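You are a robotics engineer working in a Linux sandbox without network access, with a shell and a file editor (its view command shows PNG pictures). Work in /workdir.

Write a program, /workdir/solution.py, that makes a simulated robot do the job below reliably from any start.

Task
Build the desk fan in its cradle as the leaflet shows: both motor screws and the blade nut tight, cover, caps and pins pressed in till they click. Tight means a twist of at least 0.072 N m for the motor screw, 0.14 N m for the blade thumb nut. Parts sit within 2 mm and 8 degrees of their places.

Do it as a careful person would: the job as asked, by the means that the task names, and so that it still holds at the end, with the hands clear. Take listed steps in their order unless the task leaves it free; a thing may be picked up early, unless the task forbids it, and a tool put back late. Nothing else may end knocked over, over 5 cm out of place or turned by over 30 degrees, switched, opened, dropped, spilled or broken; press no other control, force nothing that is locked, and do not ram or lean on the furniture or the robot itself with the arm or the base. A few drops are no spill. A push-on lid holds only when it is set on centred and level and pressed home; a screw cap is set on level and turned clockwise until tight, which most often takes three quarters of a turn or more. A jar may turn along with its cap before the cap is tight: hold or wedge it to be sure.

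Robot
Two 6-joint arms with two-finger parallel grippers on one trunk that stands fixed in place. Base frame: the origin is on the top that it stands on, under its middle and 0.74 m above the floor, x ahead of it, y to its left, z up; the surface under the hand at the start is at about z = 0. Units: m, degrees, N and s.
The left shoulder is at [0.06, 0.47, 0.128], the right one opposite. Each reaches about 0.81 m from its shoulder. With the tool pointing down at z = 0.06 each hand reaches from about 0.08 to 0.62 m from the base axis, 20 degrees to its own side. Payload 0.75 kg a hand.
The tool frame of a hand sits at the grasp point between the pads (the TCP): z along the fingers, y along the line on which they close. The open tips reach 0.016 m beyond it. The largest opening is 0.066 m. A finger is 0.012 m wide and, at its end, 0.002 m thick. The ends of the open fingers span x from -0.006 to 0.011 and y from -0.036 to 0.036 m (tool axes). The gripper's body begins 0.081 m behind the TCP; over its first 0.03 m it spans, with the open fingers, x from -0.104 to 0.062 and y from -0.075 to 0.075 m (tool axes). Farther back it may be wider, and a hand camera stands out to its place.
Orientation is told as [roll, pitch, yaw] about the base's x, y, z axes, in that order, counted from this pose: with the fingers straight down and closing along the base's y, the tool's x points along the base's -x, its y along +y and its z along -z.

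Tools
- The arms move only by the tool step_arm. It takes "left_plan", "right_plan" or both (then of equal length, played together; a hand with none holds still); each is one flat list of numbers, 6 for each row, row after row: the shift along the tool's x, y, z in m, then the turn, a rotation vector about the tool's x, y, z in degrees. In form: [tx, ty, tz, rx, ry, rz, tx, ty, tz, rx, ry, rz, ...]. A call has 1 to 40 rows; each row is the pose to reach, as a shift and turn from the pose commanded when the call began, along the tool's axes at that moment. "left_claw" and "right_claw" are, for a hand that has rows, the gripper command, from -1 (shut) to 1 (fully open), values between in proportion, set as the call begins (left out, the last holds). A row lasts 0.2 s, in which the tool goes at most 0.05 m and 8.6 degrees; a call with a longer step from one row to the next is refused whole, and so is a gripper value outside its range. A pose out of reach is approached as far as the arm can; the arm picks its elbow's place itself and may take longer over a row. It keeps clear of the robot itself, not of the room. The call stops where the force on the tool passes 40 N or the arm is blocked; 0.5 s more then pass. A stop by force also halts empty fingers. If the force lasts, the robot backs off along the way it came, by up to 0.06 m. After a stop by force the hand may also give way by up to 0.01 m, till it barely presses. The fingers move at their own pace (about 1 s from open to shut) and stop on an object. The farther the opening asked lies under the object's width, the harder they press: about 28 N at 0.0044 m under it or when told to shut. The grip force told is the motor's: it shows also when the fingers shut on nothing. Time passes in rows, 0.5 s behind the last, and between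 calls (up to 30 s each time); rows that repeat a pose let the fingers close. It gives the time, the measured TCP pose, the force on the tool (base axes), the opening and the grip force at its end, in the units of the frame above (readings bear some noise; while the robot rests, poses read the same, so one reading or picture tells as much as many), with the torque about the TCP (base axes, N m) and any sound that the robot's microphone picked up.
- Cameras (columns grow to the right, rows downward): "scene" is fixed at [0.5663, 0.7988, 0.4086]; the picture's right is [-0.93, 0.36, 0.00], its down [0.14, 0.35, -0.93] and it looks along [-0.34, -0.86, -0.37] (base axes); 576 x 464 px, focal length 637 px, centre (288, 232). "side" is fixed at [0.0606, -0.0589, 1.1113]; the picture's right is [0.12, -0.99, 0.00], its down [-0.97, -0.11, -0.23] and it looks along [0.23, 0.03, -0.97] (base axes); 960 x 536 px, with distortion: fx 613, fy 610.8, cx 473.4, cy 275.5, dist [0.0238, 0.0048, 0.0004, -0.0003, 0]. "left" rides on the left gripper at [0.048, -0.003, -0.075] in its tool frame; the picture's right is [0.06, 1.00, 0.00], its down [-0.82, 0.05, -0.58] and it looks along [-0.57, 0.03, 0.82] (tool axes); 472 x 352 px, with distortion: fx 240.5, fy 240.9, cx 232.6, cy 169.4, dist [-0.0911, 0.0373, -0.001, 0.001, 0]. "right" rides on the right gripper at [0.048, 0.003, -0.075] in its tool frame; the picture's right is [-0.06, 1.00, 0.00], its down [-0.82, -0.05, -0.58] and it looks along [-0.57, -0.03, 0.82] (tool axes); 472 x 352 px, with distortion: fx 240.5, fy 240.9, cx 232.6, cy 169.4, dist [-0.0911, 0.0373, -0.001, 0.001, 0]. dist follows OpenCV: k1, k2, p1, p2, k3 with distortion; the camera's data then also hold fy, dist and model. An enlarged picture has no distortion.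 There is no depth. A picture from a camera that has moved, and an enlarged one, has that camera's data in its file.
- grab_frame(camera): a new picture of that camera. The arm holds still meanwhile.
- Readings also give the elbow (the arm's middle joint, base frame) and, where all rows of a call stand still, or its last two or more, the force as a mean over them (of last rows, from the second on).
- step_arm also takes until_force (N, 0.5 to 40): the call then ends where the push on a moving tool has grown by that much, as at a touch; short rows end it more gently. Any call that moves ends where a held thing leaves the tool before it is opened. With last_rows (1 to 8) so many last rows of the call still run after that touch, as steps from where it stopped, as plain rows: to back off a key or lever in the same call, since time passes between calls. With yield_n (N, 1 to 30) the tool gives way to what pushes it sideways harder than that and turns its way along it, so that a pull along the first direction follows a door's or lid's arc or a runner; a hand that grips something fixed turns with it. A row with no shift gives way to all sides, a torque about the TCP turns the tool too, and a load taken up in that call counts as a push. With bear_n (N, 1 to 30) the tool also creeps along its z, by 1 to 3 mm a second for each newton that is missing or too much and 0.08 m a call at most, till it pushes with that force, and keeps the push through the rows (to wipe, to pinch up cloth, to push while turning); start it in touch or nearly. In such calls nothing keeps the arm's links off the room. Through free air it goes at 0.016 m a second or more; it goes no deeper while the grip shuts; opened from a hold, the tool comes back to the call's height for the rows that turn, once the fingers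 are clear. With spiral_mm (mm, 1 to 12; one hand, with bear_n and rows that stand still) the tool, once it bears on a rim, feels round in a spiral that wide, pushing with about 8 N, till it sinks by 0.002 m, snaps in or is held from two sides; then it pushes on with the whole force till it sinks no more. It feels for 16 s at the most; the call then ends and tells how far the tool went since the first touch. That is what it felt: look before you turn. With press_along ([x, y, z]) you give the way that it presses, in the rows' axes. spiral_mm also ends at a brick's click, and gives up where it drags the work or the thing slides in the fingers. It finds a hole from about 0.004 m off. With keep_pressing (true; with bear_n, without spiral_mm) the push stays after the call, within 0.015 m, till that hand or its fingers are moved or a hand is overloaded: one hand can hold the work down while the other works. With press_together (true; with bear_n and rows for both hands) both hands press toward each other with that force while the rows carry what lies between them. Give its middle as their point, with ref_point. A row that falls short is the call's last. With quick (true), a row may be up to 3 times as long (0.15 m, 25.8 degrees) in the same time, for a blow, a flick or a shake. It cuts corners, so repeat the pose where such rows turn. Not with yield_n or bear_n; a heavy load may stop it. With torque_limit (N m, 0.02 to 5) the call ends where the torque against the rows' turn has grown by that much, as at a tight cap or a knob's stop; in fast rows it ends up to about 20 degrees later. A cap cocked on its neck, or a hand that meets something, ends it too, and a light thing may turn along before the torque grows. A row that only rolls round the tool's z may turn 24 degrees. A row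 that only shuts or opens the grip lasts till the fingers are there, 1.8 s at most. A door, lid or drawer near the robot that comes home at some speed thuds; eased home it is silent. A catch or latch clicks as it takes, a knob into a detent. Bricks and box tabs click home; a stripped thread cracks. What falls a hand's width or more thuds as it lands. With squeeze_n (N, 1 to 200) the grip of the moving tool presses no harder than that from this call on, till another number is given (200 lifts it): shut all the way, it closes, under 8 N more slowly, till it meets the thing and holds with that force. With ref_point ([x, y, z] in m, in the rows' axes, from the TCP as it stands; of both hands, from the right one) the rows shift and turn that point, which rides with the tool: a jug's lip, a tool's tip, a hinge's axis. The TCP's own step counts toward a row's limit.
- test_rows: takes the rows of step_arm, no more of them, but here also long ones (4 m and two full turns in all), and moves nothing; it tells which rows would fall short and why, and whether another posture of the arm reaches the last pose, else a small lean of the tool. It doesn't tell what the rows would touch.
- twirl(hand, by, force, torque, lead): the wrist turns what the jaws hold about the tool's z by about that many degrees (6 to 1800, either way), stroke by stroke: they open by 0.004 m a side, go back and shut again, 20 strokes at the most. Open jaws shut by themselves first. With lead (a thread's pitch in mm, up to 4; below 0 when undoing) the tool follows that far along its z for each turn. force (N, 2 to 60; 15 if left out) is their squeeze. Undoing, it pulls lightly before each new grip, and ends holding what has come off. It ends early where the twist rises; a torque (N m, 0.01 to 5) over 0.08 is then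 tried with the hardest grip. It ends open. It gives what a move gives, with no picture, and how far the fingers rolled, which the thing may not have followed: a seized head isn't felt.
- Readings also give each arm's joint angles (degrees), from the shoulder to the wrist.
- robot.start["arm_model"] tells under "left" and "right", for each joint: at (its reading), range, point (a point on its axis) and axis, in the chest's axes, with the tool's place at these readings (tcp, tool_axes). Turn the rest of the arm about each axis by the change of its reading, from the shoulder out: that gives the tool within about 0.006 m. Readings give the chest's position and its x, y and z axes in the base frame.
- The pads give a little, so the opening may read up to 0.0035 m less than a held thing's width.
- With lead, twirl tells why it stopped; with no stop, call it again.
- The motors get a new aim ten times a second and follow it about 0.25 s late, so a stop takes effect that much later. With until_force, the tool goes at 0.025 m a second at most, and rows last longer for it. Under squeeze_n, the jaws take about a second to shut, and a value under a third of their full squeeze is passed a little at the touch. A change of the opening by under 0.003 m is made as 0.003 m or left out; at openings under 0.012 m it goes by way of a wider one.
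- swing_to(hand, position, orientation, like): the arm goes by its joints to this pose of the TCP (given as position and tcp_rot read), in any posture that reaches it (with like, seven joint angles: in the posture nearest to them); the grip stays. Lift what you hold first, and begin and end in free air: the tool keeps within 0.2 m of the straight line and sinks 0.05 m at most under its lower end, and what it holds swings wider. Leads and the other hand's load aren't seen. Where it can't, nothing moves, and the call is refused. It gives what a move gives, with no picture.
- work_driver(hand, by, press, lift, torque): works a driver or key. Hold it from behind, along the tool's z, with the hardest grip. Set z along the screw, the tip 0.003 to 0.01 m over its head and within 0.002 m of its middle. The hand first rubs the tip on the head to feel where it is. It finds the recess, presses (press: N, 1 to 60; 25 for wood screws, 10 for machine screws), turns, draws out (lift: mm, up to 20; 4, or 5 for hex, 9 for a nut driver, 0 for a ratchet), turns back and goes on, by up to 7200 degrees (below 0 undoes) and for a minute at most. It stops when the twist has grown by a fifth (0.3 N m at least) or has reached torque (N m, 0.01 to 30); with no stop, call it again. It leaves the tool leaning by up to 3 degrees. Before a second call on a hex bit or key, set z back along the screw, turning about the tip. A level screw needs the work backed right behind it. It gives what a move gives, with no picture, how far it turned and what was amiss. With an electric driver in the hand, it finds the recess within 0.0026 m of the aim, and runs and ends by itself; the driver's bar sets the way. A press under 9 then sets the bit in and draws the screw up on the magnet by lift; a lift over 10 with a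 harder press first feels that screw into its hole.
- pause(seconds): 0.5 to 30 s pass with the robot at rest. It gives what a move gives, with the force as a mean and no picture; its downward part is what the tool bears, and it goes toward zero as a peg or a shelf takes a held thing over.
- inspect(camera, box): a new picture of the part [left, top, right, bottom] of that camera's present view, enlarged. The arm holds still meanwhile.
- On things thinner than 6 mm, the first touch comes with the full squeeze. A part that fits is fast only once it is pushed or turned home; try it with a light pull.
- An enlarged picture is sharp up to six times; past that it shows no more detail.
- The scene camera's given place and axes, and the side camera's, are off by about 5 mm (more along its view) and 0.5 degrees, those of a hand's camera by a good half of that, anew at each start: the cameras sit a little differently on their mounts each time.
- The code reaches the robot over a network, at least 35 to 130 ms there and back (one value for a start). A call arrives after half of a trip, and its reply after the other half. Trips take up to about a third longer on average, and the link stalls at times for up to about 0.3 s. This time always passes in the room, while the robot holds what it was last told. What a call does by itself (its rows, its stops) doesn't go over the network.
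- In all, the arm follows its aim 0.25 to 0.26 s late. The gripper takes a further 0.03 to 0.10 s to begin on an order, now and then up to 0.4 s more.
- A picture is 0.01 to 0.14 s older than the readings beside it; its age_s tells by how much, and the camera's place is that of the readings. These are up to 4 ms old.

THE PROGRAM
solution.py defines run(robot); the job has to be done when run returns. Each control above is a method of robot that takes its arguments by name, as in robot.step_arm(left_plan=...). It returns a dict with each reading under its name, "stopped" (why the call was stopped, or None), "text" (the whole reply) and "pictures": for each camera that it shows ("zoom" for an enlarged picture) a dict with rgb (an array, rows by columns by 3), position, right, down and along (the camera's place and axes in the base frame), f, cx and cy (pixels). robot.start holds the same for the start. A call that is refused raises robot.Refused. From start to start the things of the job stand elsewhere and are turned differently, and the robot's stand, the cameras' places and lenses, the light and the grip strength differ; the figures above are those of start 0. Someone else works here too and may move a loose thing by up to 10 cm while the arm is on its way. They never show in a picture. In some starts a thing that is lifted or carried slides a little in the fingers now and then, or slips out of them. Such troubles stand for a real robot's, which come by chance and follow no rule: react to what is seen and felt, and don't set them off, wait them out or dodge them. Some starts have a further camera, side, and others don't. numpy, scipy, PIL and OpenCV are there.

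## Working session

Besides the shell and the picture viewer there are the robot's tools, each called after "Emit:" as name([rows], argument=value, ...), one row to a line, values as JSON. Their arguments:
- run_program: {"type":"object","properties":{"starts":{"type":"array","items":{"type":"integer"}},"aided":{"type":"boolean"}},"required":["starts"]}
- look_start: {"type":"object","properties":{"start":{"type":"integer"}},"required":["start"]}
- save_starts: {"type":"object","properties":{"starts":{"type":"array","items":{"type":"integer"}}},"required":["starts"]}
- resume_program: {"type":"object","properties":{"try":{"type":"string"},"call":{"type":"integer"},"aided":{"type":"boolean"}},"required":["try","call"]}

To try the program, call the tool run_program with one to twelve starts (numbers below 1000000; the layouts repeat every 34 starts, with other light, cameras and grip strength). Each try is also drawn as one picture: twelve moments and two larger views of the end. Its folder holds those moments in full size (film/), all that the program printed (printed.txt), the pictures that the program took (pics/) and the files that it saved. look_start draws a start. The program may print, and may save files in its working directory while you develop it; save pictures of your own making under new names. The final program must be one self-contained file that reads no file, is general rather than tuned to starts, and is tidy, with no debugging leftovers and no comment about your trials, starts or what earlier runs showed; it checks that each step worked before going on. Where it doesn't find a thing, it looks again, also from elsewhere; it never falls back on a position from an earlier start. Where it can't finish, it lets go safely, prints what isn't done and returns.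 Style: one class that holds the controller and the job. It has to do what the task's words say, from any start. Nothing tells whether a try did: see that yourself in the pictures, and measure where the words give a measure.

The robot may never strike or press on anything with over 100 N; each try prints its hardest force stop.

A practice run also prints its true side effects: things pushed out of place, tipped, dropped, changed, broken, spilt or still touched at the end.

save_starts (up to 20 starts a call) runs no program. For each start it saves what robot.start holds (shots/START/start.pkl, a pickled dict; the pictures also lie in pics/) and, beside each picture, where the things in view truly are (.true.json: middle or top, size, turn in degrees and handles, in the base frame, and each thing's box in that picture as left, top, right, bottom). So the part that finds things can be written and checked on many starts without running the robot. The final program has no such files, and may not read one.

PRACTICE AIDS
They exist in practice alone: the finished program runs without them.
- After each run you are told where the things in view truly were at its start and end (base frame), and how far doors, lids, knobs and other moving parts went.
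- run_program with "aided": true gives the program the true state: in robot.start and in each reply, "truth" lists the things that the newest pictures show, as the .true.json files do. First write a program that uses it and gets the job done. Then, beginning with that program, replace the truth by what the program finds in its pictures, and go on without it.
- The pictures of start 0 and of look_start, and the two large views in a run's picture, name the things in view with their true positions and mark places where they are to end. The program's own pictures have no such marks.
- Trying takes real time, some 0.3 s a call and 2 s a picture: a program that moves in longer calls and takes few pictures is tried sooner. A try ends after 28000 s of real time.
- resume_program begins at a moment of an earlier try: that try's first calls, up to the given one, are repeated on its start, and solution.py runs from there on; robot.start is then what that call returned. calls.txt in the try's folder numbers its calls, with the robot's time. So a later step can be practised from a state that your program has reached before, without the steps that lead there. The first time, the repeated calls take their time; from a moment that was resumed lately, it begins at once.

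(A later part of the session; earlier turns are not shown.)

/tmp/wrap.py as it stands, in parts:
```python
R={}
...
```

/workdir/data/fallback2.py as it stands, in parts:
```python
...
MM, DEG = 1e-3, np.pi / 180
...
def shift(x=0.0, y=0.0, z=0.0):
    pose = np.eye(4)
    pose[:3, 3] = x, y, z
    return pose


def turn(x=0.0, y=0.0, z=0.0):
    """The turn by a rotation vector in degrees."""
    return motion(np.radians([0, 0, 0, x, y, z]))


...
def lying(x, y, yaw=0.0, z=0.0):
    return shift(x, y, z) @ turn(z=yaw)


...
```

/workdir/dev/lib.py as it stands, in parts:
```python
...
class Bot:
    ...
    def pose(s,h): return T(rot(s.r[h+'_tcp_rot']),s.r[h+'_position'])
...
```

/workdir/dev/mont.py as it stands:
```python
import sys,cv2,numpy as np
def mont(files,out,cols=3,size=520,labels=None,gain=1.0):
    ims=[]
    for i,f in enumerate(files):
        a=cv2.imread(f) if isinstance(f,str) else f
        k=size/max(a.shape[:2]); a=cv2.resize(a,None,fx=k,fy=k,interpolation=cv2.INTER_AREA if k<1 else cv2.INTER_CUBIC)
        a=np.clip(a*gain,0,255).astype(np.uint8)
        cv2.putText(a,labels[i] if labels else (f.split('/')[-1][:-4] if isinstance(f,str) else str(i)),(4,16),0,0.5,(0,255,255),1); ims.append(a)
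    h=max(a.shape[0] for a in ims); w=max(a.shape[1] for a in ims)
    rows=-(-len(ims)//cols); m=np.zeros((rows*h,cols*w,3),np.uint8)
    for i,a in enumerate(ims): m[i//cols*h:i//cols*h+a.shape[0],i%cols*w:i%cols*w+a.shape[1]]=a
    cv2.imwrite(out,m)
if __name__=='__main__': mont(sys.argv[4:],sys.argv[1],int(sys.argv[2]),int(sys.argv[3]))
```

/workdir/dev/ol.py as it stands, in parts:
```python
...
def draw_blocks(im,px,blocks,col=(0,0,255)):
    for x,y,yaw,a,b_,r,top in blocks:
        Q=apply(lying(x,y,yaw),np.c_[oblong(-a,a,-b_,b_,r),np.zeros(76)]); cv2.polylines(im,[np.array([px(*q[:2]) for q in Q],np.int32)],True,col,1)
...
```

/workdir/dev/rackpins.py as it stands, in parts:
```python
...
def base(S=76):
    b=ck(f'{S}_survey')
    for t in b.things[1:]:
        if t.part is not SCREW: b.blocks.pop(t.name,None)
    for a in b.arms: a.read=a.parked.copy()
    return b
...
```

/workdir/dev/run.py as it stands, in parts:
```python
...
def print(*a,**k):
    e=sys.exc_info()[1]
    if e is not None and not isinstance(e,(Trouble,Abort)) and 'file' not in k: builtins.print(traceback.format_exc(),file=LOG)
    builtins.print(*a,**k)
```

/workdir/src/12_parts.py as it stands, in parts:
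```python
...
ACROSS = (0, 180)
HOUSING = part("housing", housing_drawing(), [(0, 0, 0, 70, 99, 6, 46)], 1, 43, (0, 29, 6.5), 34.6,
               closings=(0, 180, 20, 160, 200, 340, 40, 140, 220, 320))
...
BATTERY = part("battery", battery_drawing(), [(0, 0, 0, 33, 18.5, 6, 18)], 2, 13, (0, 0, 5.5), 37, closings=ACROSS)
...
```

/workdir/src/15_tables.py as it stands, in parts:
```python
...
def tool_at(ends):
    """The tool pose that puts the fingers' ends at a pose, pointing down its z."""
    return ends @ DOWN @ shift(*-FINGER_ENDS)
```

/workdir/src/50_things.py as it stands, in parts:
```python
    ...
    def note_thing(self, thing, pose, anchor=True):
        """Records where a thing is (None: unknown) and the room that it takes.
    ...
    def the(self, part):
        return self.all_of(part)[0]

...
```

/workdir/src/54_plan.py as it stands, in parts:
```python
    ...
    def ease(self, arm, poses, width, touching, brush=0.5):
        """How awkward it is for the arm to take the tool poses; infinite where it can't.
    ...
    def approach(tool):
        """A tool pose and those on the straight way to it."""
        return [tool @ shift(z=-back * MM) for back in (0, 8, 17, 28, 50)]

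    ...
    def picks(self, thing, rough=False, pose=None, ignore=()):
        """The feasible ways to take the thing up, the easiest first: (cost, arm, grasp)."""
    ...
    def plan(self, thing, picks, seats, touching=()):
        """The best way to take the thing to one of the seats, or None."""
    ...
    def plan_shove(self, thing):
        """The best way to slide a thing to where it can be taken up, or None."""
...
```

```bash
cd /workdir; dev/py <<'E'
import time
b=ck('28_motor')
for k,v in b.blocks.items():
    if k in('leaflet','spares','stand') or 'base' in k: print(k,np.round(v[[0,-1]]))
t=b.the(BATTERY); print(P6(t.pose)); print(b.left.base[:3,3],b.right.base[:3,3])
H=b.the(HOUSING)
seats=[H.pose@shift(-.029,-.072,.0385)@turn(z=y) for y in (0,180)]
fan=[o.name for o in b.things if o.fitted]+['plate','brackets']
for X in (t.pose.copy(), lying(.347,.264,-149)):
    b.note_thing(t,X); print('at',P6(X))
    t0=time.time(); P=b.picks(t); R=b.picks(t,True); print(len(P),len(R),[(round(c),a.name) for c,a,g in R[:5]],time.time()-t0)
    print(why(b,t))
    w=b.plan(t,P,seats,fan); print('plan',w and w.cost)
    t0=time.time(); s=b.plan_shove(t); print('shove',s and (s.cost,s.arm.name,s.opening,P6(s.start),P6(s.end),P6(s.pose)),time.time()-t0)
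im=np.full((700,700,3),255,np.uint8); px=lambda x,y:(int(650-y),int(650-x))
for k,v in b.blocks.items():
    if 'wall' not in k: draw_blocks(im,px,v,(0,0,255) if 'batt' not in k else (255,0,0))
cv2.imwrite('/workdir/v/a.png',im)
E
```

```text
leaflet [[280. -24.  -1. 102. 213.   0.  26.]
 [352. -26.  -1.  30. 213.   0. 276.]]
spares [[359. 456.   0.  63. 143.   0.  44.]
 [359. 456.   0.  63. 143.   0.  44.]]
stand [[ 38. 424.   0.  98.  36.   0.  70.]
 [ 78. 425.   0.  18.  18.  18. 205.]]
left base [[-263.  515.    0.  104.  104.   90.   25.]
 [-403.  515.    0.   60.   50.    0.   90.]]
right base [[-261. -426.    0.  104.  104.   90.   25.]
 [-401. -426.    0.   60.   50.    0.   90.]]
[292.71 274.12   0.06   0.17  -0.08  19.6 ]
[-0.26  0.52  0.13] [-0.26 -0.43  0.13]
at [292.71 274.12   0.06   0.17  -0.08  19.6 ]
0 0 [] 0.7798945903778076
118 reach; l43 lean 20 body -7 electric driver 0 -7 fing -0.7 spares | l42 lean 20 body -8 electric driver 0 -8 fing -1.0 spares | l59 lean 10 body -8 leaflet -8 fing 10.4 leaflet | l214 lean 20 body -8 leaflet -8 fing 1.5 spares
plan None
shove (np.float64(13.603116986448569), 'left', np.float64(0.06491740251685942), array([263.9 , 267.11,  26.85,  20.16, 148.7 ,  -5.22]), array([173.9 , 267.11,  26.85,  20.16, 148.7 ,  -5.22]), array([204.08, 263.59,   0.06,   0.14,  -0.12,  -4.9 ])) 31.667804956436157
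at [ 347.  264.    0.   -0.   -0. -149.]
0 0 [] 0.38451266288757324
64 reach; l153 lean 40 body -41 leaflet -41 fing -13.2 leaflet | l152 lean 40 body -41 leaflet -41 fing -13.2 leaflet | l103 lean 40 body -42 leaflet -42 fing -30.0 leaflet | l169 lean 30 body -43 leaflet -43 fing -24.9 leaflet
plan None
shove None 5.777301788330078
```

View /workdir/v/a.png

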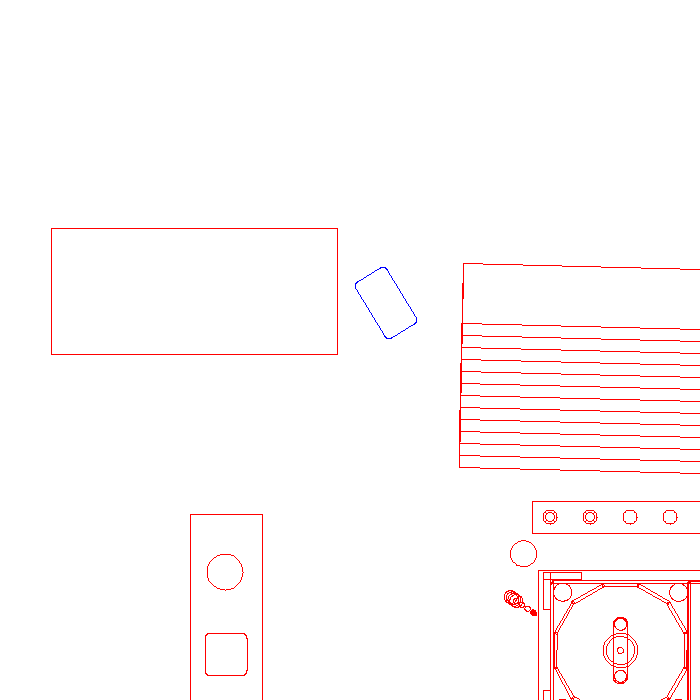

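```bash
cd /workdir; python3 dev/watch.py 101_start62 0 1728 0.62 0.225 0.01 0.11; cat dev/run.py
```

```text
43
"""development runner: builds the program from src/, logs, checkpoints"""
import sys,os,glob,pickle,traceback,time
sys.path.insert(0,'/workdir/dev')
SRC=''.join(open(f).read() for f in sorted(glob.glob('/workdir/src/*.py')))
open('fan_built.py','w').write(SRC) if os.getcwd().startswith('/workdir/runs') else None
import linecache; linecache.cache['fan']=(len(SRC),None,SRC.splitlines(True),'fan')
exec(compile(SRC,'fan','exec'),globals())
np.set_printoptions(precision=2,suppress=True,linewidth=160)
RUN=os.path.basename(os.getcwd()); START=int(RUN.split('start')[-1].split('_')[0]) if 'start' in RUN else None
LOG=open('log.txt','w',buffering=1) if START is not None else sys.stdout
T0=time.time()
class Spy:
    def __init__(s,robot): s.r=robot; s.n=0; s.start=robot.start; s.Refused=robot.Refused; s.clock=robot.start.get('clock',0); s.truth=robot.start.get('truth')
    def __getattr__(s,k):
        f=getattr(s.r,k)
        def g(**a):
            out=f(**a); s.n+=1; s.clock=out.get('clock',s.clock)
            if out.get('truth') is not None: s.truth=out['truth']
            if out.get('stopped'): log('STOPPED',k,out['stopped'])
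            for l in out.get('text','').split('\n'):
                if 'sound' in l or 'heard' in l or 'short' in l: log('TEXT',l)
            return out
        return g
SPY=None
class Trouble(Exception):
    def __init__(s,*a): log('TROUBLE',*a); super().__init__(*a)
def log(*a): print(f'[{SPY.n if SPY else 0} {SPY.clock if SPY else 0:.0f}s {time.time()-T0:.0f}r]',*a,file=LOG)
def checkpoint(b,name):
    b.note(b.robot.pause(seconds=.5))
    d={k:v for k,v in b.__dict__.items() if k!='robot'}
    pickle.dump((SPY.n,d),open(f'/workdir/ck/{START}_{name}.pkl','wb')); log('CHECKPOINT',name,SPY.n); print('ck',name,RUN,SPY.n)
def begin(robot,name=None):
    global SPY
    SPY=Spy(robot)
    if name is None: return FanBuilder(SPY)
    b=FanBuilder.__new__(FanBuilder); SPY.n,d=pickle.load(open(f'/workdir/ck/{START}_{name}.pkl','rb')); b.__dict__.update(d); b.robot=SPY; b.note(robot.start); return b
def guarded(fn):
    def run(robot):
        try: fn(robot)
        except Exception:
            t=traceback.format_exc(); log(t); print('\n'.join(l for l in t.split('\n') if not set(l)<=set(' ^~'))[-700:])
    return run
# ---- parts survive pickling by name; pictures and fits are recorded
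PARTS={v.name:v for v in list(globals().values()) if isinstance(v,SimpleNamespace) and hasattr(v,'closings')}
MODELS={**{n:p.model for n,p in PARTS.items()},'cradle':CRADLE,'whirl':WHIRL}
class Pk(pickle.Pickler):
    def persistent_id(s,o):
        if isinstance(o,SimpleNamespace):
            if hasattr(o,'closings'): return ('p',o.name)
            if hasattr(o,'relief'): return ('m',next(n for n,m in MODELS.items() if m is o))
class Un(pickle.Unpickler):
    def persistent_load(s,k): return PARTS.get(k[1]) if k[0]=='p' else MODELS.get(k[1])
def dump(o,f):
    with open(f,'wb') as h: Pk(h).dump(o)
def load(f): return Un(open(f,'rb')).load()
def checkpoint(b,name):
    b.note(b.robot.pause(seconds=.5))
    dump((SPY.n,{k:v for k,v in b.__dict__.items() if k!='robot'}),f'/workdir/ck/{START}_{name}.pkl'); log('CHECKPOINT',name,SPY.n); print('ck',name,RUN,SPY.n)
def begin(robot,name=None):
    global SPY
    SPY=Spy(robot); record()
    if name is None: return FanBuilder(SPY)
    b=FanBuilder.__new__(FanBuilder); SPY.n,d=load(f'/workdir/ck/{START}_{name}.pkl'); b.heard=[]; b.__dict__.update(d); b.scenes={}; [a.__dict__.setdefault('adrift',False) for a in b.arms]; [t.__dict__.update({'tried':[],'pressed':False,'since':0,'fallen':False,**t.__dict__}) for t in b.things]; b.robot=SPY; b.note(robot.start); b.note_stands(); b.blocks['spares']=np.array(BENCH['spares'],float); [b.note_thing(t,t.pose) for t in b.things[:2] if t.pose is not None]; return b
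def P6(X): return step_of(X)/UNITS
def mname(m): return next((n for n,x in MODELS.items() if x is m),'?')
RECENT=[]
def flush(keep=0):
    while len(RECENT)>keep:
        p=RECENT.pop(0); q=SimpleNamespace(**p.__dict__); q.image=cv2.imencode('.jpg',np.clip(p.image+.5,0,255).astype(np.uint8),[1,97,cv2.IMWRITE_JPEG_SAMPLING_FACTOR,cv2.IMWRITE_JPEG_SAMPLING_FACTOR_444])[1]; q.slopes=None
        dump(q,f'p/{p.n:04d}.pkl')
def record():
    os.makedirs('p',exist_ok=True); snap,fit=FanBuilder.snap,FanBuilder.fit
    def snap2(s,*a,**k):
        p=snap(s,*a,**k); p.n=SPY.n; p.fits={}; RECENT.append(p); flush(12); return p
    def fit2(s,model,pictures,guess,slack,reach,screens=(),prior=None,**k):
        r=fit(s,model,pictures,guess,slack,reach,screens,prior,**k); n=mname(model)
        for p in pictures:
            if hasattr(p,'fits') and (n not in p.fits or r.merit>p.fits[n][0].merit): p.fits[n]=(r,list(screens),guess if prior is None else prior)
        return r
    FanBuilder.snap,FanBuilder.fit=snap2,fit2
def trace(name,show):
    f=getattr(FanBuilder,name)
    def g(s,*a,**k):
        r=f(s,*a,**k); log(name,*show(s,r,*a,**k)); return r
    setattr(FanBuilder,name,g)
def lastfit(part):
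    r=RECENT[-1].fits.get(part.name); return (f'share {r[0].share:.2f} ex {r[0].exact:.2f} n {r[0].count:.0f} moved',P6(inverse(r[2])@r[0].pose)) if r else ('nofit',)
def guarded(fn):
    def run(robot):
        try: fn(robot)
        except Exception:
            t=traceback.format_exc(); log(t); print('\n'.join(l for l in t.split('\n') if not set(l)<=set(' ^~'))[-700:])
        flush()
    return run
def things_from_truth(b):
    from truths import truth
    K=dict(housing=HOUSING,eared=MOTOR,screw=SCREW,rotor=ROTOR,nut=NUT,pack=BATTERY,board=BOARD,cover=COVER,wheel=WHEEL,guard=GUARD,pin=PIN,hub=HUB); b.things=b.things[:1]
    for t in truth(START)[0]:
        P=next((p for k,p in K.items() if k in t['name'] and 'driver' not in t['name']),None)
        if P is PIN: b.add_thing(P,lying(*t['w'][:2],t['yaw'],t['w'][2])@turn(y=80)@shift(z=-.016))
        elif P: b.add_thing(P,lying(*t['w'][:2],t['yaw']+180*(P is ROTOR),.021*(P is SCREW)))
TK={'housing':('housing',23.5),'motor':('eared',23),'tipped motor':('eared',23),'motor screw':('motor screw',8.5),'rotor':('rotor',5),'blade nut':('nut',7),'battery':('pack',9),'speed board':('board',14),'battery cover':('cover',9.5),'speed wheel cap':('wheel',6.5),'front guard':('guard',14),'push pin':('pin',16),'hub cap':('hub',5.5)}
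def err(part,pose):
    if not SPY.truth or part.name not in TK: return ()
    k,z=TK[part.name]; m=apply(pose,(0,0,z*MM))/MM; c=[np.array(t[1]) for t in T(k)]
    return ('ERR',np.round(m-min(c,key=lambda c:norm(c-m)),1)) if c else ()
def traces():
    trace('locate',lambda s,r,arm,t,*a,**k:(t.name,r,*lastfit(t.part),*err(t.part,t.pose)))
    trace('check_load',lambda s,r,arm,*a,**k:(arm.load.part.name,'w',arm.width,*lastfit(arm.load.part),*err(arm.load.part,s.tool(arm)@arm.load.pose)))
    trace('settle',lambda s,r,*a,**k:(f'{r:.2f}',))
    LIKE=[]; lk=FanBuilder.likeness
    def lk2(s,*a):
        r=lk(s,*a); LIKE.append(r[0]); return r
    FanBuilder.likeness=lk2
    def like():
        m=max(LIKE,default=0); LIKE.clear(); return f'like {m:.2f}'
    trace('examine',lambda s,r,p,m,*a,**k:(np.round(np.array(m)/MM),np.round(a[0]),a[1:],like(),'->',None) if r is None else (np.round(np.array(m)/MM),np.round(a[0]),a[1:],like(),'->',r.part.name,s.middle(r)/MM,f'tilt {tilt(r.pose):.0f} yaw {heading(r.pose):.0f}',*err(r.part,r.pose)))
    trace('changes',lambda s,r,t:(t.name,np.round(np.array(r)/MM).tolist()))
    enter('shove',lambda s,t,w:(t.name,))
    trace('plan_shove',lambda s,w,t:(None,) if w is None else (round(w.cost,1),w.arm.name,w.opening,apply(w.start,FINGER_ENDS)/MM,apply(w.end,FINGER_ENDS)/MM,f'lean {180-tilt(w.start):.0f}'))
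    enter('stand_up',lambda s,t:(t.name,))
    trace('lower',lambda s,r,arm,seat,*a:(f'{r:.1f}','off',P6(inverse(seat)@s.tool(arm)@arm.load.pose),'xy',((s.tool(arm)@arm.load.pose)[:2,3]-seat[:2,3])/MM))
    J=open('joints.txt','w',buffering=1); drive=FanBuilder.drive
    def drive2(s,arm,path,push=0.0,rest=0,learn=True,**k):
        a=s.angles(arm); drive(s,arm,path,push,rest,learn,**k)
        print(SPY.n,arm.name,sys._getframe(2).f_code.co_name,len(path),int(np.any(push)),*np.round(np.degrees(np.r_[a,path[-1],s.angles(arm),s.told_angles(arm,arm.aim)+arm.zeros]),3),file=J)
    FanBuilder.drive=drive2
    trace('thumb',lambda s,r,t,*a,**k:(t.name,s.snapped(t)))
    trace('detect',lambda s,r,p,*a,**k:(p.name,None if r is None else P6(r)))
    trace('roll',lambda s,r,arm,a,*x,**k:(f'{a:.0f} trail {r:.2f} j6 {np.degrees(arm.read[5]):.1f}',s.reply[arm.name+'_wrist_torque'],arm.width))
    trace('anchor',lambda s,r,arm:(arm.name,arm.adrift,np.degrees(arm.read-s.told_angles(arm,arm.aim)),s.reply[arm.name+'_wrist_torque']))
    trace('tighten',lambda s,r,*a,**k:(r,))
    enter('pick',lambda s,arm,t,g:(t.name,arm.name,'rough' if g.rough else '',f'lean {180-tilt(t.pose@g.pose):.0f} at',P6(t.pose)[:3]))
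    enter('insert',lambda s,arm,g,p,*a:(arm.load.part.name,P6(g.pose@p)))
    enter('set_aside',lambda s,t,*a,**k:(t.name,))
    enter('find',lambda s,t,*a,**k:(t.name,))
    enter('recover',lambda s:())
    press=FanBuilder.press
    def press2(s,*a,**k):
        hs=[]
        try:
            for h in press(s,*a,**k): hs.append(round(float(h),1)); yield h
        finally: log('press',hs)
    FanBuilder.press=press2
def enter(name,show):
    f=getattr(FanBuilder,name)
    def g(s,*a,**k):
        log('>>',name,*show(s,*a,**k)); return f(s,*a,**k)
    setattr(FanBuilder,name,g)
KEYS='cal survey clear housing motor screws tight rotor nut battery board cover wheel guard pins hub'.split()
class Abort(Exception): pass
def job(robot,after=None,until='hub',limit=2,prep=None):
    b=begin(robot,after); traces(); cks=[]; count=[0]; rec=FanBuilder.recover
    def rec2(s):
        count[0]+=1
        if count[0]>limit: raise Abort()
        return rec(s)
    FanBuilder.recover=rec2
    if prep: prep(b)
    try:
        for key,(name,step) in list(zip(KEYS,b.steps().items()))[KEYS.index(after)+1 if after else 0:KEYS.index(until)+1]:
            log('=====',name); step()
            b.note(b.robot.pause(seconds=.5)); dump((SPY.n,{k:v for k,v in b.__dict__.items() if k not in('robot','scenes')}),f'/workdir/ck/{START}_{key}.pkl')
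            log('CHECKPOINT',key,SPY.n); cks.append(f'{key}:{SPY.n}')
            open('/workdir/ck/index.txt','a').write(f'{START} {key} {RUN} {SPY.n}\n')
        if until=='hub':
            for arm in b.arms: b.park(arm)
    except Abort: print('ABORT')
    finally: print(RUN,'last ck',cks[-1:] )
    return b
def tr(k): return [(t['centre'],t['yaw'],t['tilt']) for t in SPY.truth or () if k in t['name']]
def claw_trace():
    f=FanBuilder.set_claw
    def g(s,arm,width,**k):
        a=s.tool(arm); f(s,arm,width,**k); log('claw',arm.name,f'{width/MM:.1f} -> {arm.width/MM:.1f} F',s.reply[arm.name+'_finger_force'],'ends',apply(a,FINGER_ENDS)/MM,'then',P6(inverse(a)@s.tool(arm))[:3])
    FanBuilder.set_claw=g
def T(k):
    """truth in the cradle frame (mm), as last seen"""
    from truths import truth
    off=truth(START)[1]
    return [(t['name'],np.round((np.array(t['centre'])-off)/MM,1).tolist(),t['yaw'],t['tilt']) for t in SPY.truth or () if k in t['name']]
def peek(b,arm,thing,*keys):
    b.picture(arm,[thing.pose[:3,3]],45); log('PEEK',thing.name,P6(thing.pose),*[T(k) for k in keys])

def drop_test(names,spread=25,seed=0,height=(0,25),centre=None):
    """lets go of each named part once over its place, as if it had slipped"""
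    rng=np.random.default_rng(seed+(START or 0)); left=list(names); ins=FanBuilder.insert
    def ins2(s,arm,guide,place,entry,proud):
        load=arm.load
        if load.part.name in left and guide is not BENCH_TOP or load.part is HOUSING and 'housing' in left:
            left.remove(load.part.name)
            for _ in range(50):
                off=rng.normal(0,spread,2)*MM; X=shift(*off,(entry+22+rng.uniform(*height))*MM)@guide.pose@place@turn(z=rng.normal(0,15))@inverse(load.pose)
                q=posture(arm.base,X)
                if q is not None and s.room(arm,q).min()>.008: break
            s.travel(arm,X,rest=1); s.set_claw(arm,min(arm.width+.012,.066)); s.robot.pause(seconds=1.5); s.picture(arm)
            log('DROPPED',load.part.name,apply(s.tool(arm)@load.pose,load.part.model.middle)/MM,'truth',T(TK[load.part.name][0])); s.set_claw(arm,0)
            raise Trouble('test drop of '+load.part.name)
        return ins(s,arm,guide,place,entry,proud)
    FanBuilder.insert=ins2

import builtins
def print(*a,**k):
    e=sys.exc_info()[1]
    if e is not None and not isinstance(e,(Trouble,Abort)) and 'file' not in k: builtins.print(traceback.format_exc(),file=LOG)
    builtins.print(*a,**k)
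```

View /workdir/v/a.png

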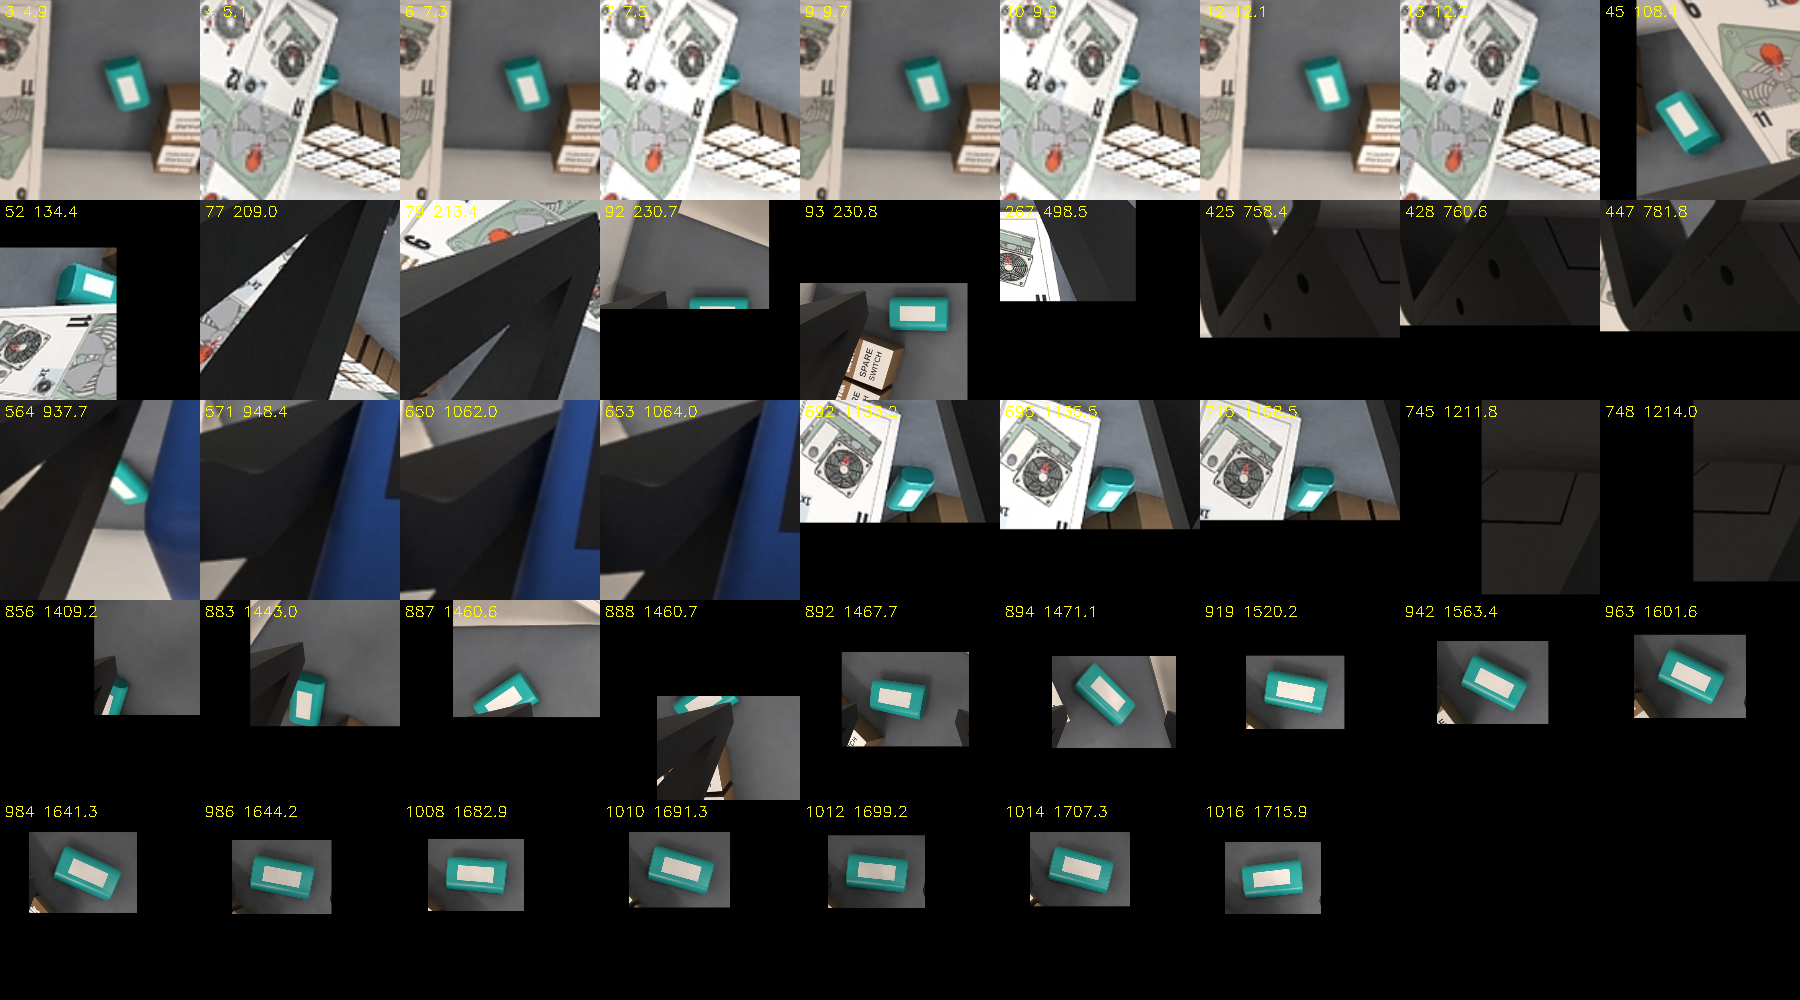

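```bash
cd /workdir; cat src/12_parts.py | sed -n 1,175p
```

```text
CORNERS = list(itertools.product((1, -1), repeat=2))


def cradle_drawing():
    faces = [(8, LIGHT, oblong(-79.5, 79.5, -111.5, 111.5)), (5.8, LIGHT, oblong(116.9, 149.2, -118, 118))]
    angle = np.array([(77.65, 68.4), (77.65, 106.8), (40.4, 106.8), (40.4, 99.95), (70.8, 99.95), (70.8, 68.4)])
    tubes, lines = [], []
    for a, b in CORNERS:
        bracket = angle * (a, b)
        faces += [(8, DARK, bracket[::a * b]), (17, None, bracket)]
        lines.append((DARK, *np.c_[bracket[:3], [24.2] * 3][::a * b]))
    for y in range(-100, 101, 40):
        faces += [(30, None, disc(6.8, 133.05, y)), (5.8, DARK, disc(6.8, 133.05, y))]
        tubes.append(post(6.8, 5.8, 30, DARK, 133.05, y))
    return drawing(2.5, faces, tubes, lines)


def housing_drawing():
    shell = oblong(-70, 70, -99, 99, 6)
    faces = [(46, LIGHT, shell, oblong(-66.8, 66.8, -37.8, 95.7, 1), oblong(-66.8, 66.8, -95.7, -41, 1)),
             (0.9, GREEN, shell), (39, None, oblong(-69, 69, -98, -39)),
             (38.2, LIGHT, disc(66.6, 0, 29), disc(64.15, 0, 29)), (15.1, LIGHT, disc(17.3, 0, 29), disc(15, 0, 29))]
    faces += [(46, LIGHT, disc(7.5, 58 * a, 29 + 58 * b), disc(3.5, 58 * a, 29 + 58 * b)) for a, b in CORNERS]
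    faces += [(22.2, LIGHT, disc(6.1, x, 29), disc(2.8, x, 29)) for x in (26, -26)]
    return drawing(1.5, faces)


def motor_drawing():
    ear = disc(7.2, 26)[np.r_[-22:23]]
    faces = [(24.3, ANY, disc(13.2)), (24.3, None, disc(14)), (27.1, BRASS, disc(5.9)), (46, None, disc(3)),
             (0, DARK, disc(14))]
    lines = []
    for s in (1, -1):
        wing = np.vstack([(10, -9.1), (20, -7.1), ear, (20, 7.1), (10, 9.1)])
        faces.append((21.4, None, s * wing, disc(3.3, 26 * s)))
        lines += [(LIGHT, *np.c_[s * ear, [21.4] * len(ear)]), rim(LIGHT, 21.4, disc(3.3, 26 * s)[::-1]),
                  (LIGHT, (12 * s, -9.1 * s, 21.4), (20 * s, -7.1 * s, 21.4)),
                  (LIGHT, (20 * s, 7.1 * s, 21.4), (12 * s, 9.1 * s, 21.4))]
    return drawing(1, faces, [post(3, 29, 44, ANY)], lines)


def tipped_motor_drawing():
    tubes = [post(14, 1.3, 23.7, ANY), post(3, 27.4, 45.5, ANY), post(5.7, 24.3, 27.4, BRASS)]
    rims = [rim(ANY, z, disc(r)) for z, r in ((1.3, 14.1), (5, 14), (24.2, 13.6), (27.4, 5.7), (45.5, 2.9))]
    return drawing(1, (), tubes, rims)


def screw_drawing():
    rims = [rim(ANY, z, disc(r)) for z, r in ((17, 2.85), (17, 3.6), (15.7, 4.5), (12.9, 4.5), (0.8, 2.4))]
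    return drawing(0.5, (), [post(4.5, 12.9, 15.7, ANY), post(2.48, 0.8, 12.9, ANY)], rims)


def rotor_drawing():
    blade = [(27, -17, 1.6), (49.2, -22.2, 1.6), (59.2, -14.7, 1.6), (59.9, 11.9, 10), (51.2, 16.9, 10), (13, 0.6, 10)]
    lines = [(LIGHT, *edge) for edge in round_about(blade, 5) + round_about(np.c_[disc(13)[1:11], [10] * 10], 5)]
    faces = [(6, None, face) for face in round_about([(13, -4), (56, 0), (59.9, 11.9), (51.2, 16.9), (13, 0.6)], 5)]
    return drawing(1.5, faces + [(10, None, disc(13))], (), lines + [rim(LIGHT, 10, disc(3)[::-1])])


def nut_drawing():
    a = np.linspace(0, 2 * np.pi, 120, endpoint=False)
    lobes = (12.4 + 0.58 * np.cos(10 * a))[:, None] * np.c_[np.cos(a), np.sin(a)]
    return drawing(1, [(14, ORANGE, lobes), (2.5, ORANGE, lobes)], [post(12.8, 2.5, 14, ORANGE)])


def battery_drawing():
    return drawing(1.5, [(18, ROSY, oblong(-20.1, 20.1, -8.2, 8.2)), (17.5, None, oblong(-32.5, 32.5, -9.2, 9.2))],
                   [((-30, y, 9), (30, y, 9), 9.2, 9.2, TEAL) for y in (9.2, -9.2)])


def board_drawing():
    faces = [(1.6, GREEN, oblong(-22, 22, -17, 17), disc(1.9, 16), disc(1.9, -16)),
             (11, (1, -0.5, 0.5), disc(8.2)), (28, None, disc(2.9))]
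    return drawing(1, faces, [post(2.9, 12, 25, BRASS)], [rim(BRASS, 28, disc(1.6))])


def cover_drawing():
    shell = oblong(-70, 70, -28.5, 28.5, 6)
    return drawing(1.5, [(19, LIGHT, shell, disc(4.2, 38, -1.6)), (6, LIGHT, shell)])


def wheel_drawing():
    return drawing(1, [(13, ANY, disc(12.7)), (10, None, disc(14.2)), (0, ANY, disc(14.1))], [post(13.9, 0, 11, ANY)])


def guard_drawing():
    shell = oblong(-70, 70, -70, 70, 6)
    return drawing(1.5, [(19, LIGHT, shell, disc(64.1), *[disc(4.4, 58.2 * a, 58.2 * b) for a, b in CORNERS]),
                         (6, LIGHT, shell), (19, None, disc(65)), (28.2, LIGHT, disc(20.1), disc(16.5))])


def pin_drawing():
    tubes = [post(6.45, 23.5, 30.5, ANY), post(2.7, 2.6, 23.5, ANY), ((0, 0, 0), (0, 0, 2.6), 1.4, 2.7, ANY)]
    return drawing(0.8, (), tubes, [rim(ANY, 32, disc(5.4)), rim(ANY, 23.5, disc(6.45)), rim(ANY, 0, disc(1.4))])


def hub_drawing():
    pale = (0, 0.3, 0.7)
    return drawing(1.2, [(9.2, ORANGE, disc(19.1)), (5.8, ORANGE, disc(19.1))], (),
                   [rim(pale, 11, disc(11.4)), rim(pale, 11, disc(10.6)[::-1])])


def driver_drawing():
    """The electric driver, from the tip of its bit."""
    cross = np.vstack(round_about([(5, -1.2), (5, 1.2), (1.2, 1.2)], 4))
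    pad = [(-20.3, y, z) for y, z in ((13, 126.1), (13, 190.3), (-13, 190.3), (-13, 126.1), (13, 126.1))]
    tubes = [post(5.9, 123, 210, BLUE, 14.6 * a, 14.8 * b) for a, b in CORNERS] + [post(3.3, 28, 58, ANY)]
    lines = [rim(LIGHT, 220.8, cross), (BLUE, *pad), (ANY, *np.c_[disc(3.2)[24:49], [13.3] * 25]),
             (ANY, (0, 0, 0), (0, 0, 0.1))]
    return drawing(2, [(216, None, oblong(-19.8, 19.8, -20.2, 20.2, 5.5))], tubes, lines, 116)


def part(name, model, blocks, fold, level, hold, width, spare=16, closings=None, lies=(), holds=()):
    """A kind of part, with its origin in the middle of its underside.

    blocks: the room it takes, as in BENCH. fold: how often it repeats in a full turn (0: round).
    level: the height of its plainest edges as it lies on the bench.
    hold: where the fingers' ends go; width: how wide it is there; spare: how much wider they open.
    closings: the turns about z of the line on which they close, from y.
    lies: for a part with a head and a shank, how it may lie: the height of its middle and the tilt of its axis.
    holds: how it is then held, the first way to fit it and all to move it about: how far along its axis, the width
    there, how far under the axis (above it, the fingers close lengthwise), their greatest lean to its top, the cost.
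    """
    balls = [np.c_[model.points, np.full(len(model.points), MM)][::max(len(model.points) // 70, 1)]]
    balls += [np.linspace((*a, ra), (*b, rb), 4) for a, b, ra, rb, _ in model.tubes]
    balls = np.vstack(balls)
    return SimpleNamespace(name=name, model=model, blocks=np.array(blocks, float), balls=balls, fold=fold, level=level,
                           radius=(norm(balls[:, :2]) + balls[:, 3]).max(),
                           hold=np.array(hold) * MM, width=width * MM, spare=spare * MM, lies=lies, holds=holds,
                           closings=np.arange(0, 360, 15) if closings is None else closings)


def round_block(r, top):
    return 0, 0, 0, r, r, r, top


CRADLE = cradle_drawing()
LEAFLET = drawing(5, (), (), [(LIGHT, (85, 210, 152), (0, 210, 5), (0, -210, 5), (85, -210, 152))])
WHIRL = drawing(5, [(10, LIGHT, disc(61))])
ACROSS = (0, 180)
HOUSING = part("housing", housing_drawing(), [(0, 0, 0, 70, 99, 6, 46)], 1, 43, (0, 29, 6.5), 34.6,
               closings=(0, 180, 20, 160, 200, 340, 40, 140, 220, 320))
# Once the housing is in the cradle, the fingers may go between its walls.
HOLLOW = np.array([(0, 0, 0, 70, 99, 6, 3), (0, -68.5, 0, 69, 29.5, 0, 39), (0, 29, 0, 17.3, 17.3, 17.3, 15)]
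                  + [(x, 0, 0, 1.6, 97, 0, 46) for x in (68.4, -68.4)]
                  + [(0, y, 0, 68, 1.6, 0, 46) for y in (97.4, -39.4, -97.4)]
                  + [(58 * a, 29 + 58 * b, 0, 9, 9, 9, 46) for a, b in CORNERS]
                  + [(x, 29, 0, 6, 6, 6, 22) for x in (26, -26)]
                  + [(x, 29 + y, 30 * i, 1.4, 18, 0, 38) for i, (x, y) in enumerate(disc(65)[::6])])
MOTOR = part("motor", motor_drawing(), [round_block(14, 27), (0, 0, 0, 33.2, 7.2, 7, 21.4), round_block(3, 46)], 2, 23,
             (0, 0, 14.5), 28, closings=(0, 180, 12, 168, 192, 348))
TIPPED_MOTOR = part("tipped motor", tipped_motor_drawing(), [round_block(14, 46)], 0, 14, (0, 0, 37), 6, 12,
                    lies=[(14, 90), (22, 90)], holds=[(38, 6, 4, 50, 0), (8, 28, 3, 0, 3)])
SCREW = part("motor screw", screw_drawing(), [round_block(4.5, 17)], 0, 4, (0, 0, 12.5), 9, 10,
             lies=[(3.7, 80), (11.7, 80), (8.1, 180)], holds=[(14.3, 9, 3, 50, 0)])
BLADES = [(*apply(turn(z=yaw), (x, y, 0))[:2], yaw, length, width, 4, 10) for yaw in range(0, 360, 72)
          for x, y, length, width in ((49, -2.5, 11, 19.5), (29, -4, 10, 13))]
ROTOR = part("rotor", rotor_drawing(), [round_block(20, 10), *BLADES], 5, 6, (0, 0, 6), 26, 6)
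NUT = part("blade nut", nut_drawing(), [round_block(13, 14)], 10, 13, (0, 0, 4), 25.5, closings=np.arange(0, 360, 18))
BATTERY = part("battery", battery_drawing(), [(0, 0, 0, 33, 18.5, 6, 18)], 2, 13, (0, 0, 5.5), 37, closings=ACROSS)
BOARD = part("speed board", board_drawing(), [(0, 0, 0, 22, 17, 0, 13), round_block(3, 28)], 2, 3,
             (0, 0, 4.5), 16.4, 12)
COVER = part("battery cover", cover_drawing(), [(0, 0, 0, 70, 28.5, 6, 19)], 1, 19, (0, 0, 9), 57, 9, ACROSS)
WHEEL = part("speed wheel cap", wheel_drawing(), [round_block(14, 13)], 0, 11, (0, 0, 4), 27.6)
GUARD = part("front guard", guard_drawing(), [(0, 0, 0, 70, 70, 6, 19), round_block(20, 28)], 4, 21, (0, 0, 21.5), 40)
PIN = part("push pin", pin_drawing(), [round_block(6.5, 32)], 0, 5, (0, 0, 27), 12.9, 10,
           lies=[(5, 80), (13, 80), (8, 97), (11, 63), (16, 180)],
           holds=[(27, 12.9, 4.5, 50, 0), (27, 12.9, 2, 50, 3), (18, 5.4, 3.5, 50, 2), (10, 5.4, 2.5, 50, 4),
                  (5.5, 5.4, 2, 50, 6), (27.6, 9, -2.3, 50, 5)])
HUB = part("hub cap", hub_drawing(), [round_block(19.1, 11)], 0, 10, (0, 0, 4), 38.2)
DRIVER = part("electric driver", driver_drawing(), [(0, 0, 0, 21, 21, 5, 220)], 1, 220, (0, 0, 157), 42, 24)
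```

```bash
cd /workdir; dev/py <<'E'
import time
b=ck('28_motor')
t=b.the(BATTERY)
for X in (t.pose.copy(), lying(.305,.27,25),lying(.32,.27,30),lying(.347,.264,-149)):
  b.note_thing(t,X); rows=[]
  for a in b.arms[:1]:
    for closing,lean,offset,roll,skew in itertools.product(ACROSS,range(-60,61,10),(0,13,-13,25,-25),(0,10,-10,20,-20),(0,20,-20,35,-35)):
        if abs(offset)+18.5*np.tan(abs(skew)*DEG)>27: continue
        op=(0.044+0.016*np.sin(abs(skew)*DEG))/np.cos(skew*DEG)
        h=3*abs(np.sin(lean*DEG))+max(op/2/MM*abs(np.sin(roll*DEG))-3,0)
        E=X@shift(*BATTERY.hold)@turn(z=closing)@shift(offset*MM,0,h*MM)@turn(z=skew)@turn(x=roll)@turn(y=lean)
        T=tool_at(E); c=b.ease(a,b.approach(T),op,[t.name],1.5)
        if c<np.inf: rows.append((round(c,1),closing,lean,offset,roll,skew))
  print(P6(X),len(rows),sorted(rows)[:14])
E
```

```text
[292.71 274.12   0.06   0.17  -0.08  19.6 ] 108 [(np.float64(1.4), 0, 0, -13, -20, 35), (np.float64(1.4), 180, 0, 13, 20, 20), (np.float64(1.4), 180, 0, 13, 20, 35), (np.float64(1.5), 0, 0, -13, -20, 20), (np.float64(1.5), 0, 0, 0, -20, 35), (np.float64(1.6), 0, -10, -13, -10, 0), (np.float64(1.6), 0, -10, -13, -10, 20), (np.float64(1.6), 180, 0, 0, 20, 35), (np.float64(1.7), 0, -10, -25, -20, 0), (np.float64(1.7), 0, -10, -13, -20, 0), (np.float64(1.7), 0, -10, -13, -20, 20), (np.float64(1.7), 0, -10, 0, -20, 20), (np.float64(1.7), 0, -10, 0, -20, 35), (np.float64(1.7), 180, 0, 0, 20, 20)]
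[305. 270.   0.   0.   0.  25.] 47 [(np.float64(1.6), 0, 0, -13, -20, 35), (np.float64(1.8), 0, -10, -13, -20, 20), (np.float64(1.8), 180, 0, 13, 20, 20), (np.float64(1.9), 0, -10, -13, -20, 0), (np.float64(1.9), 0, 0, -13, -20, 20), (np.float64(1.9), 180, 10, 13, 20, 0), (np.float64(2.0), 0, -10, -25, -20, 0), (np.float64(2.0), 0, -10, 0, -20, 20), (np.float64(2.1), 0, 0, 0, -20, 35), (np.float64(2.1), 180, 10, 13, 20, 20), (np.float64(2.2), 0, -10, 0, -20, 35), (np.float64(2.2), 180, -10, 13, 20, 35), (np.float64(2.2), 180, 0, 25, 20, 0), (np.float64(2.2), 180, 10, 25, 20, 0)]
[320. 270.   0.   0.   0.  30.] 15 [(np.float64(2.2), 0, -10, -25, -20, 0), (np.float64(2.5), 0, -10, -13, -20, 20), (np.float64(2.5), 180, 10, 25, 20, 0), (np.float64(2.7), 180, 10, 13, 20, 0), (np.float64(2.8), 0, 0, -13, -20, 35), (np.float64(3.3), 0, -10, -13, -20, 35), (np.float64(3.5), 0, -20, -13, -20, 0), (np.float64(3.9), 0, -20, 0, -20, 20), (np.float64(4.0), 180, 20, 13, 20, 0), (np.float64(9.7), 0, -30, 0, -20, 0), (np.float64(12.2), 0, -10, -13, -20, 0), (np.float64(12.6), 0, -40, -13, -20, -20), (np.float64(12.6), 180, 30, 13, 20, -20), (np.float64(12.6), 180, 40, 13, 20, -20)]
[ 347.  264.    0.   -0.   -0. -149.] 0 []
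```

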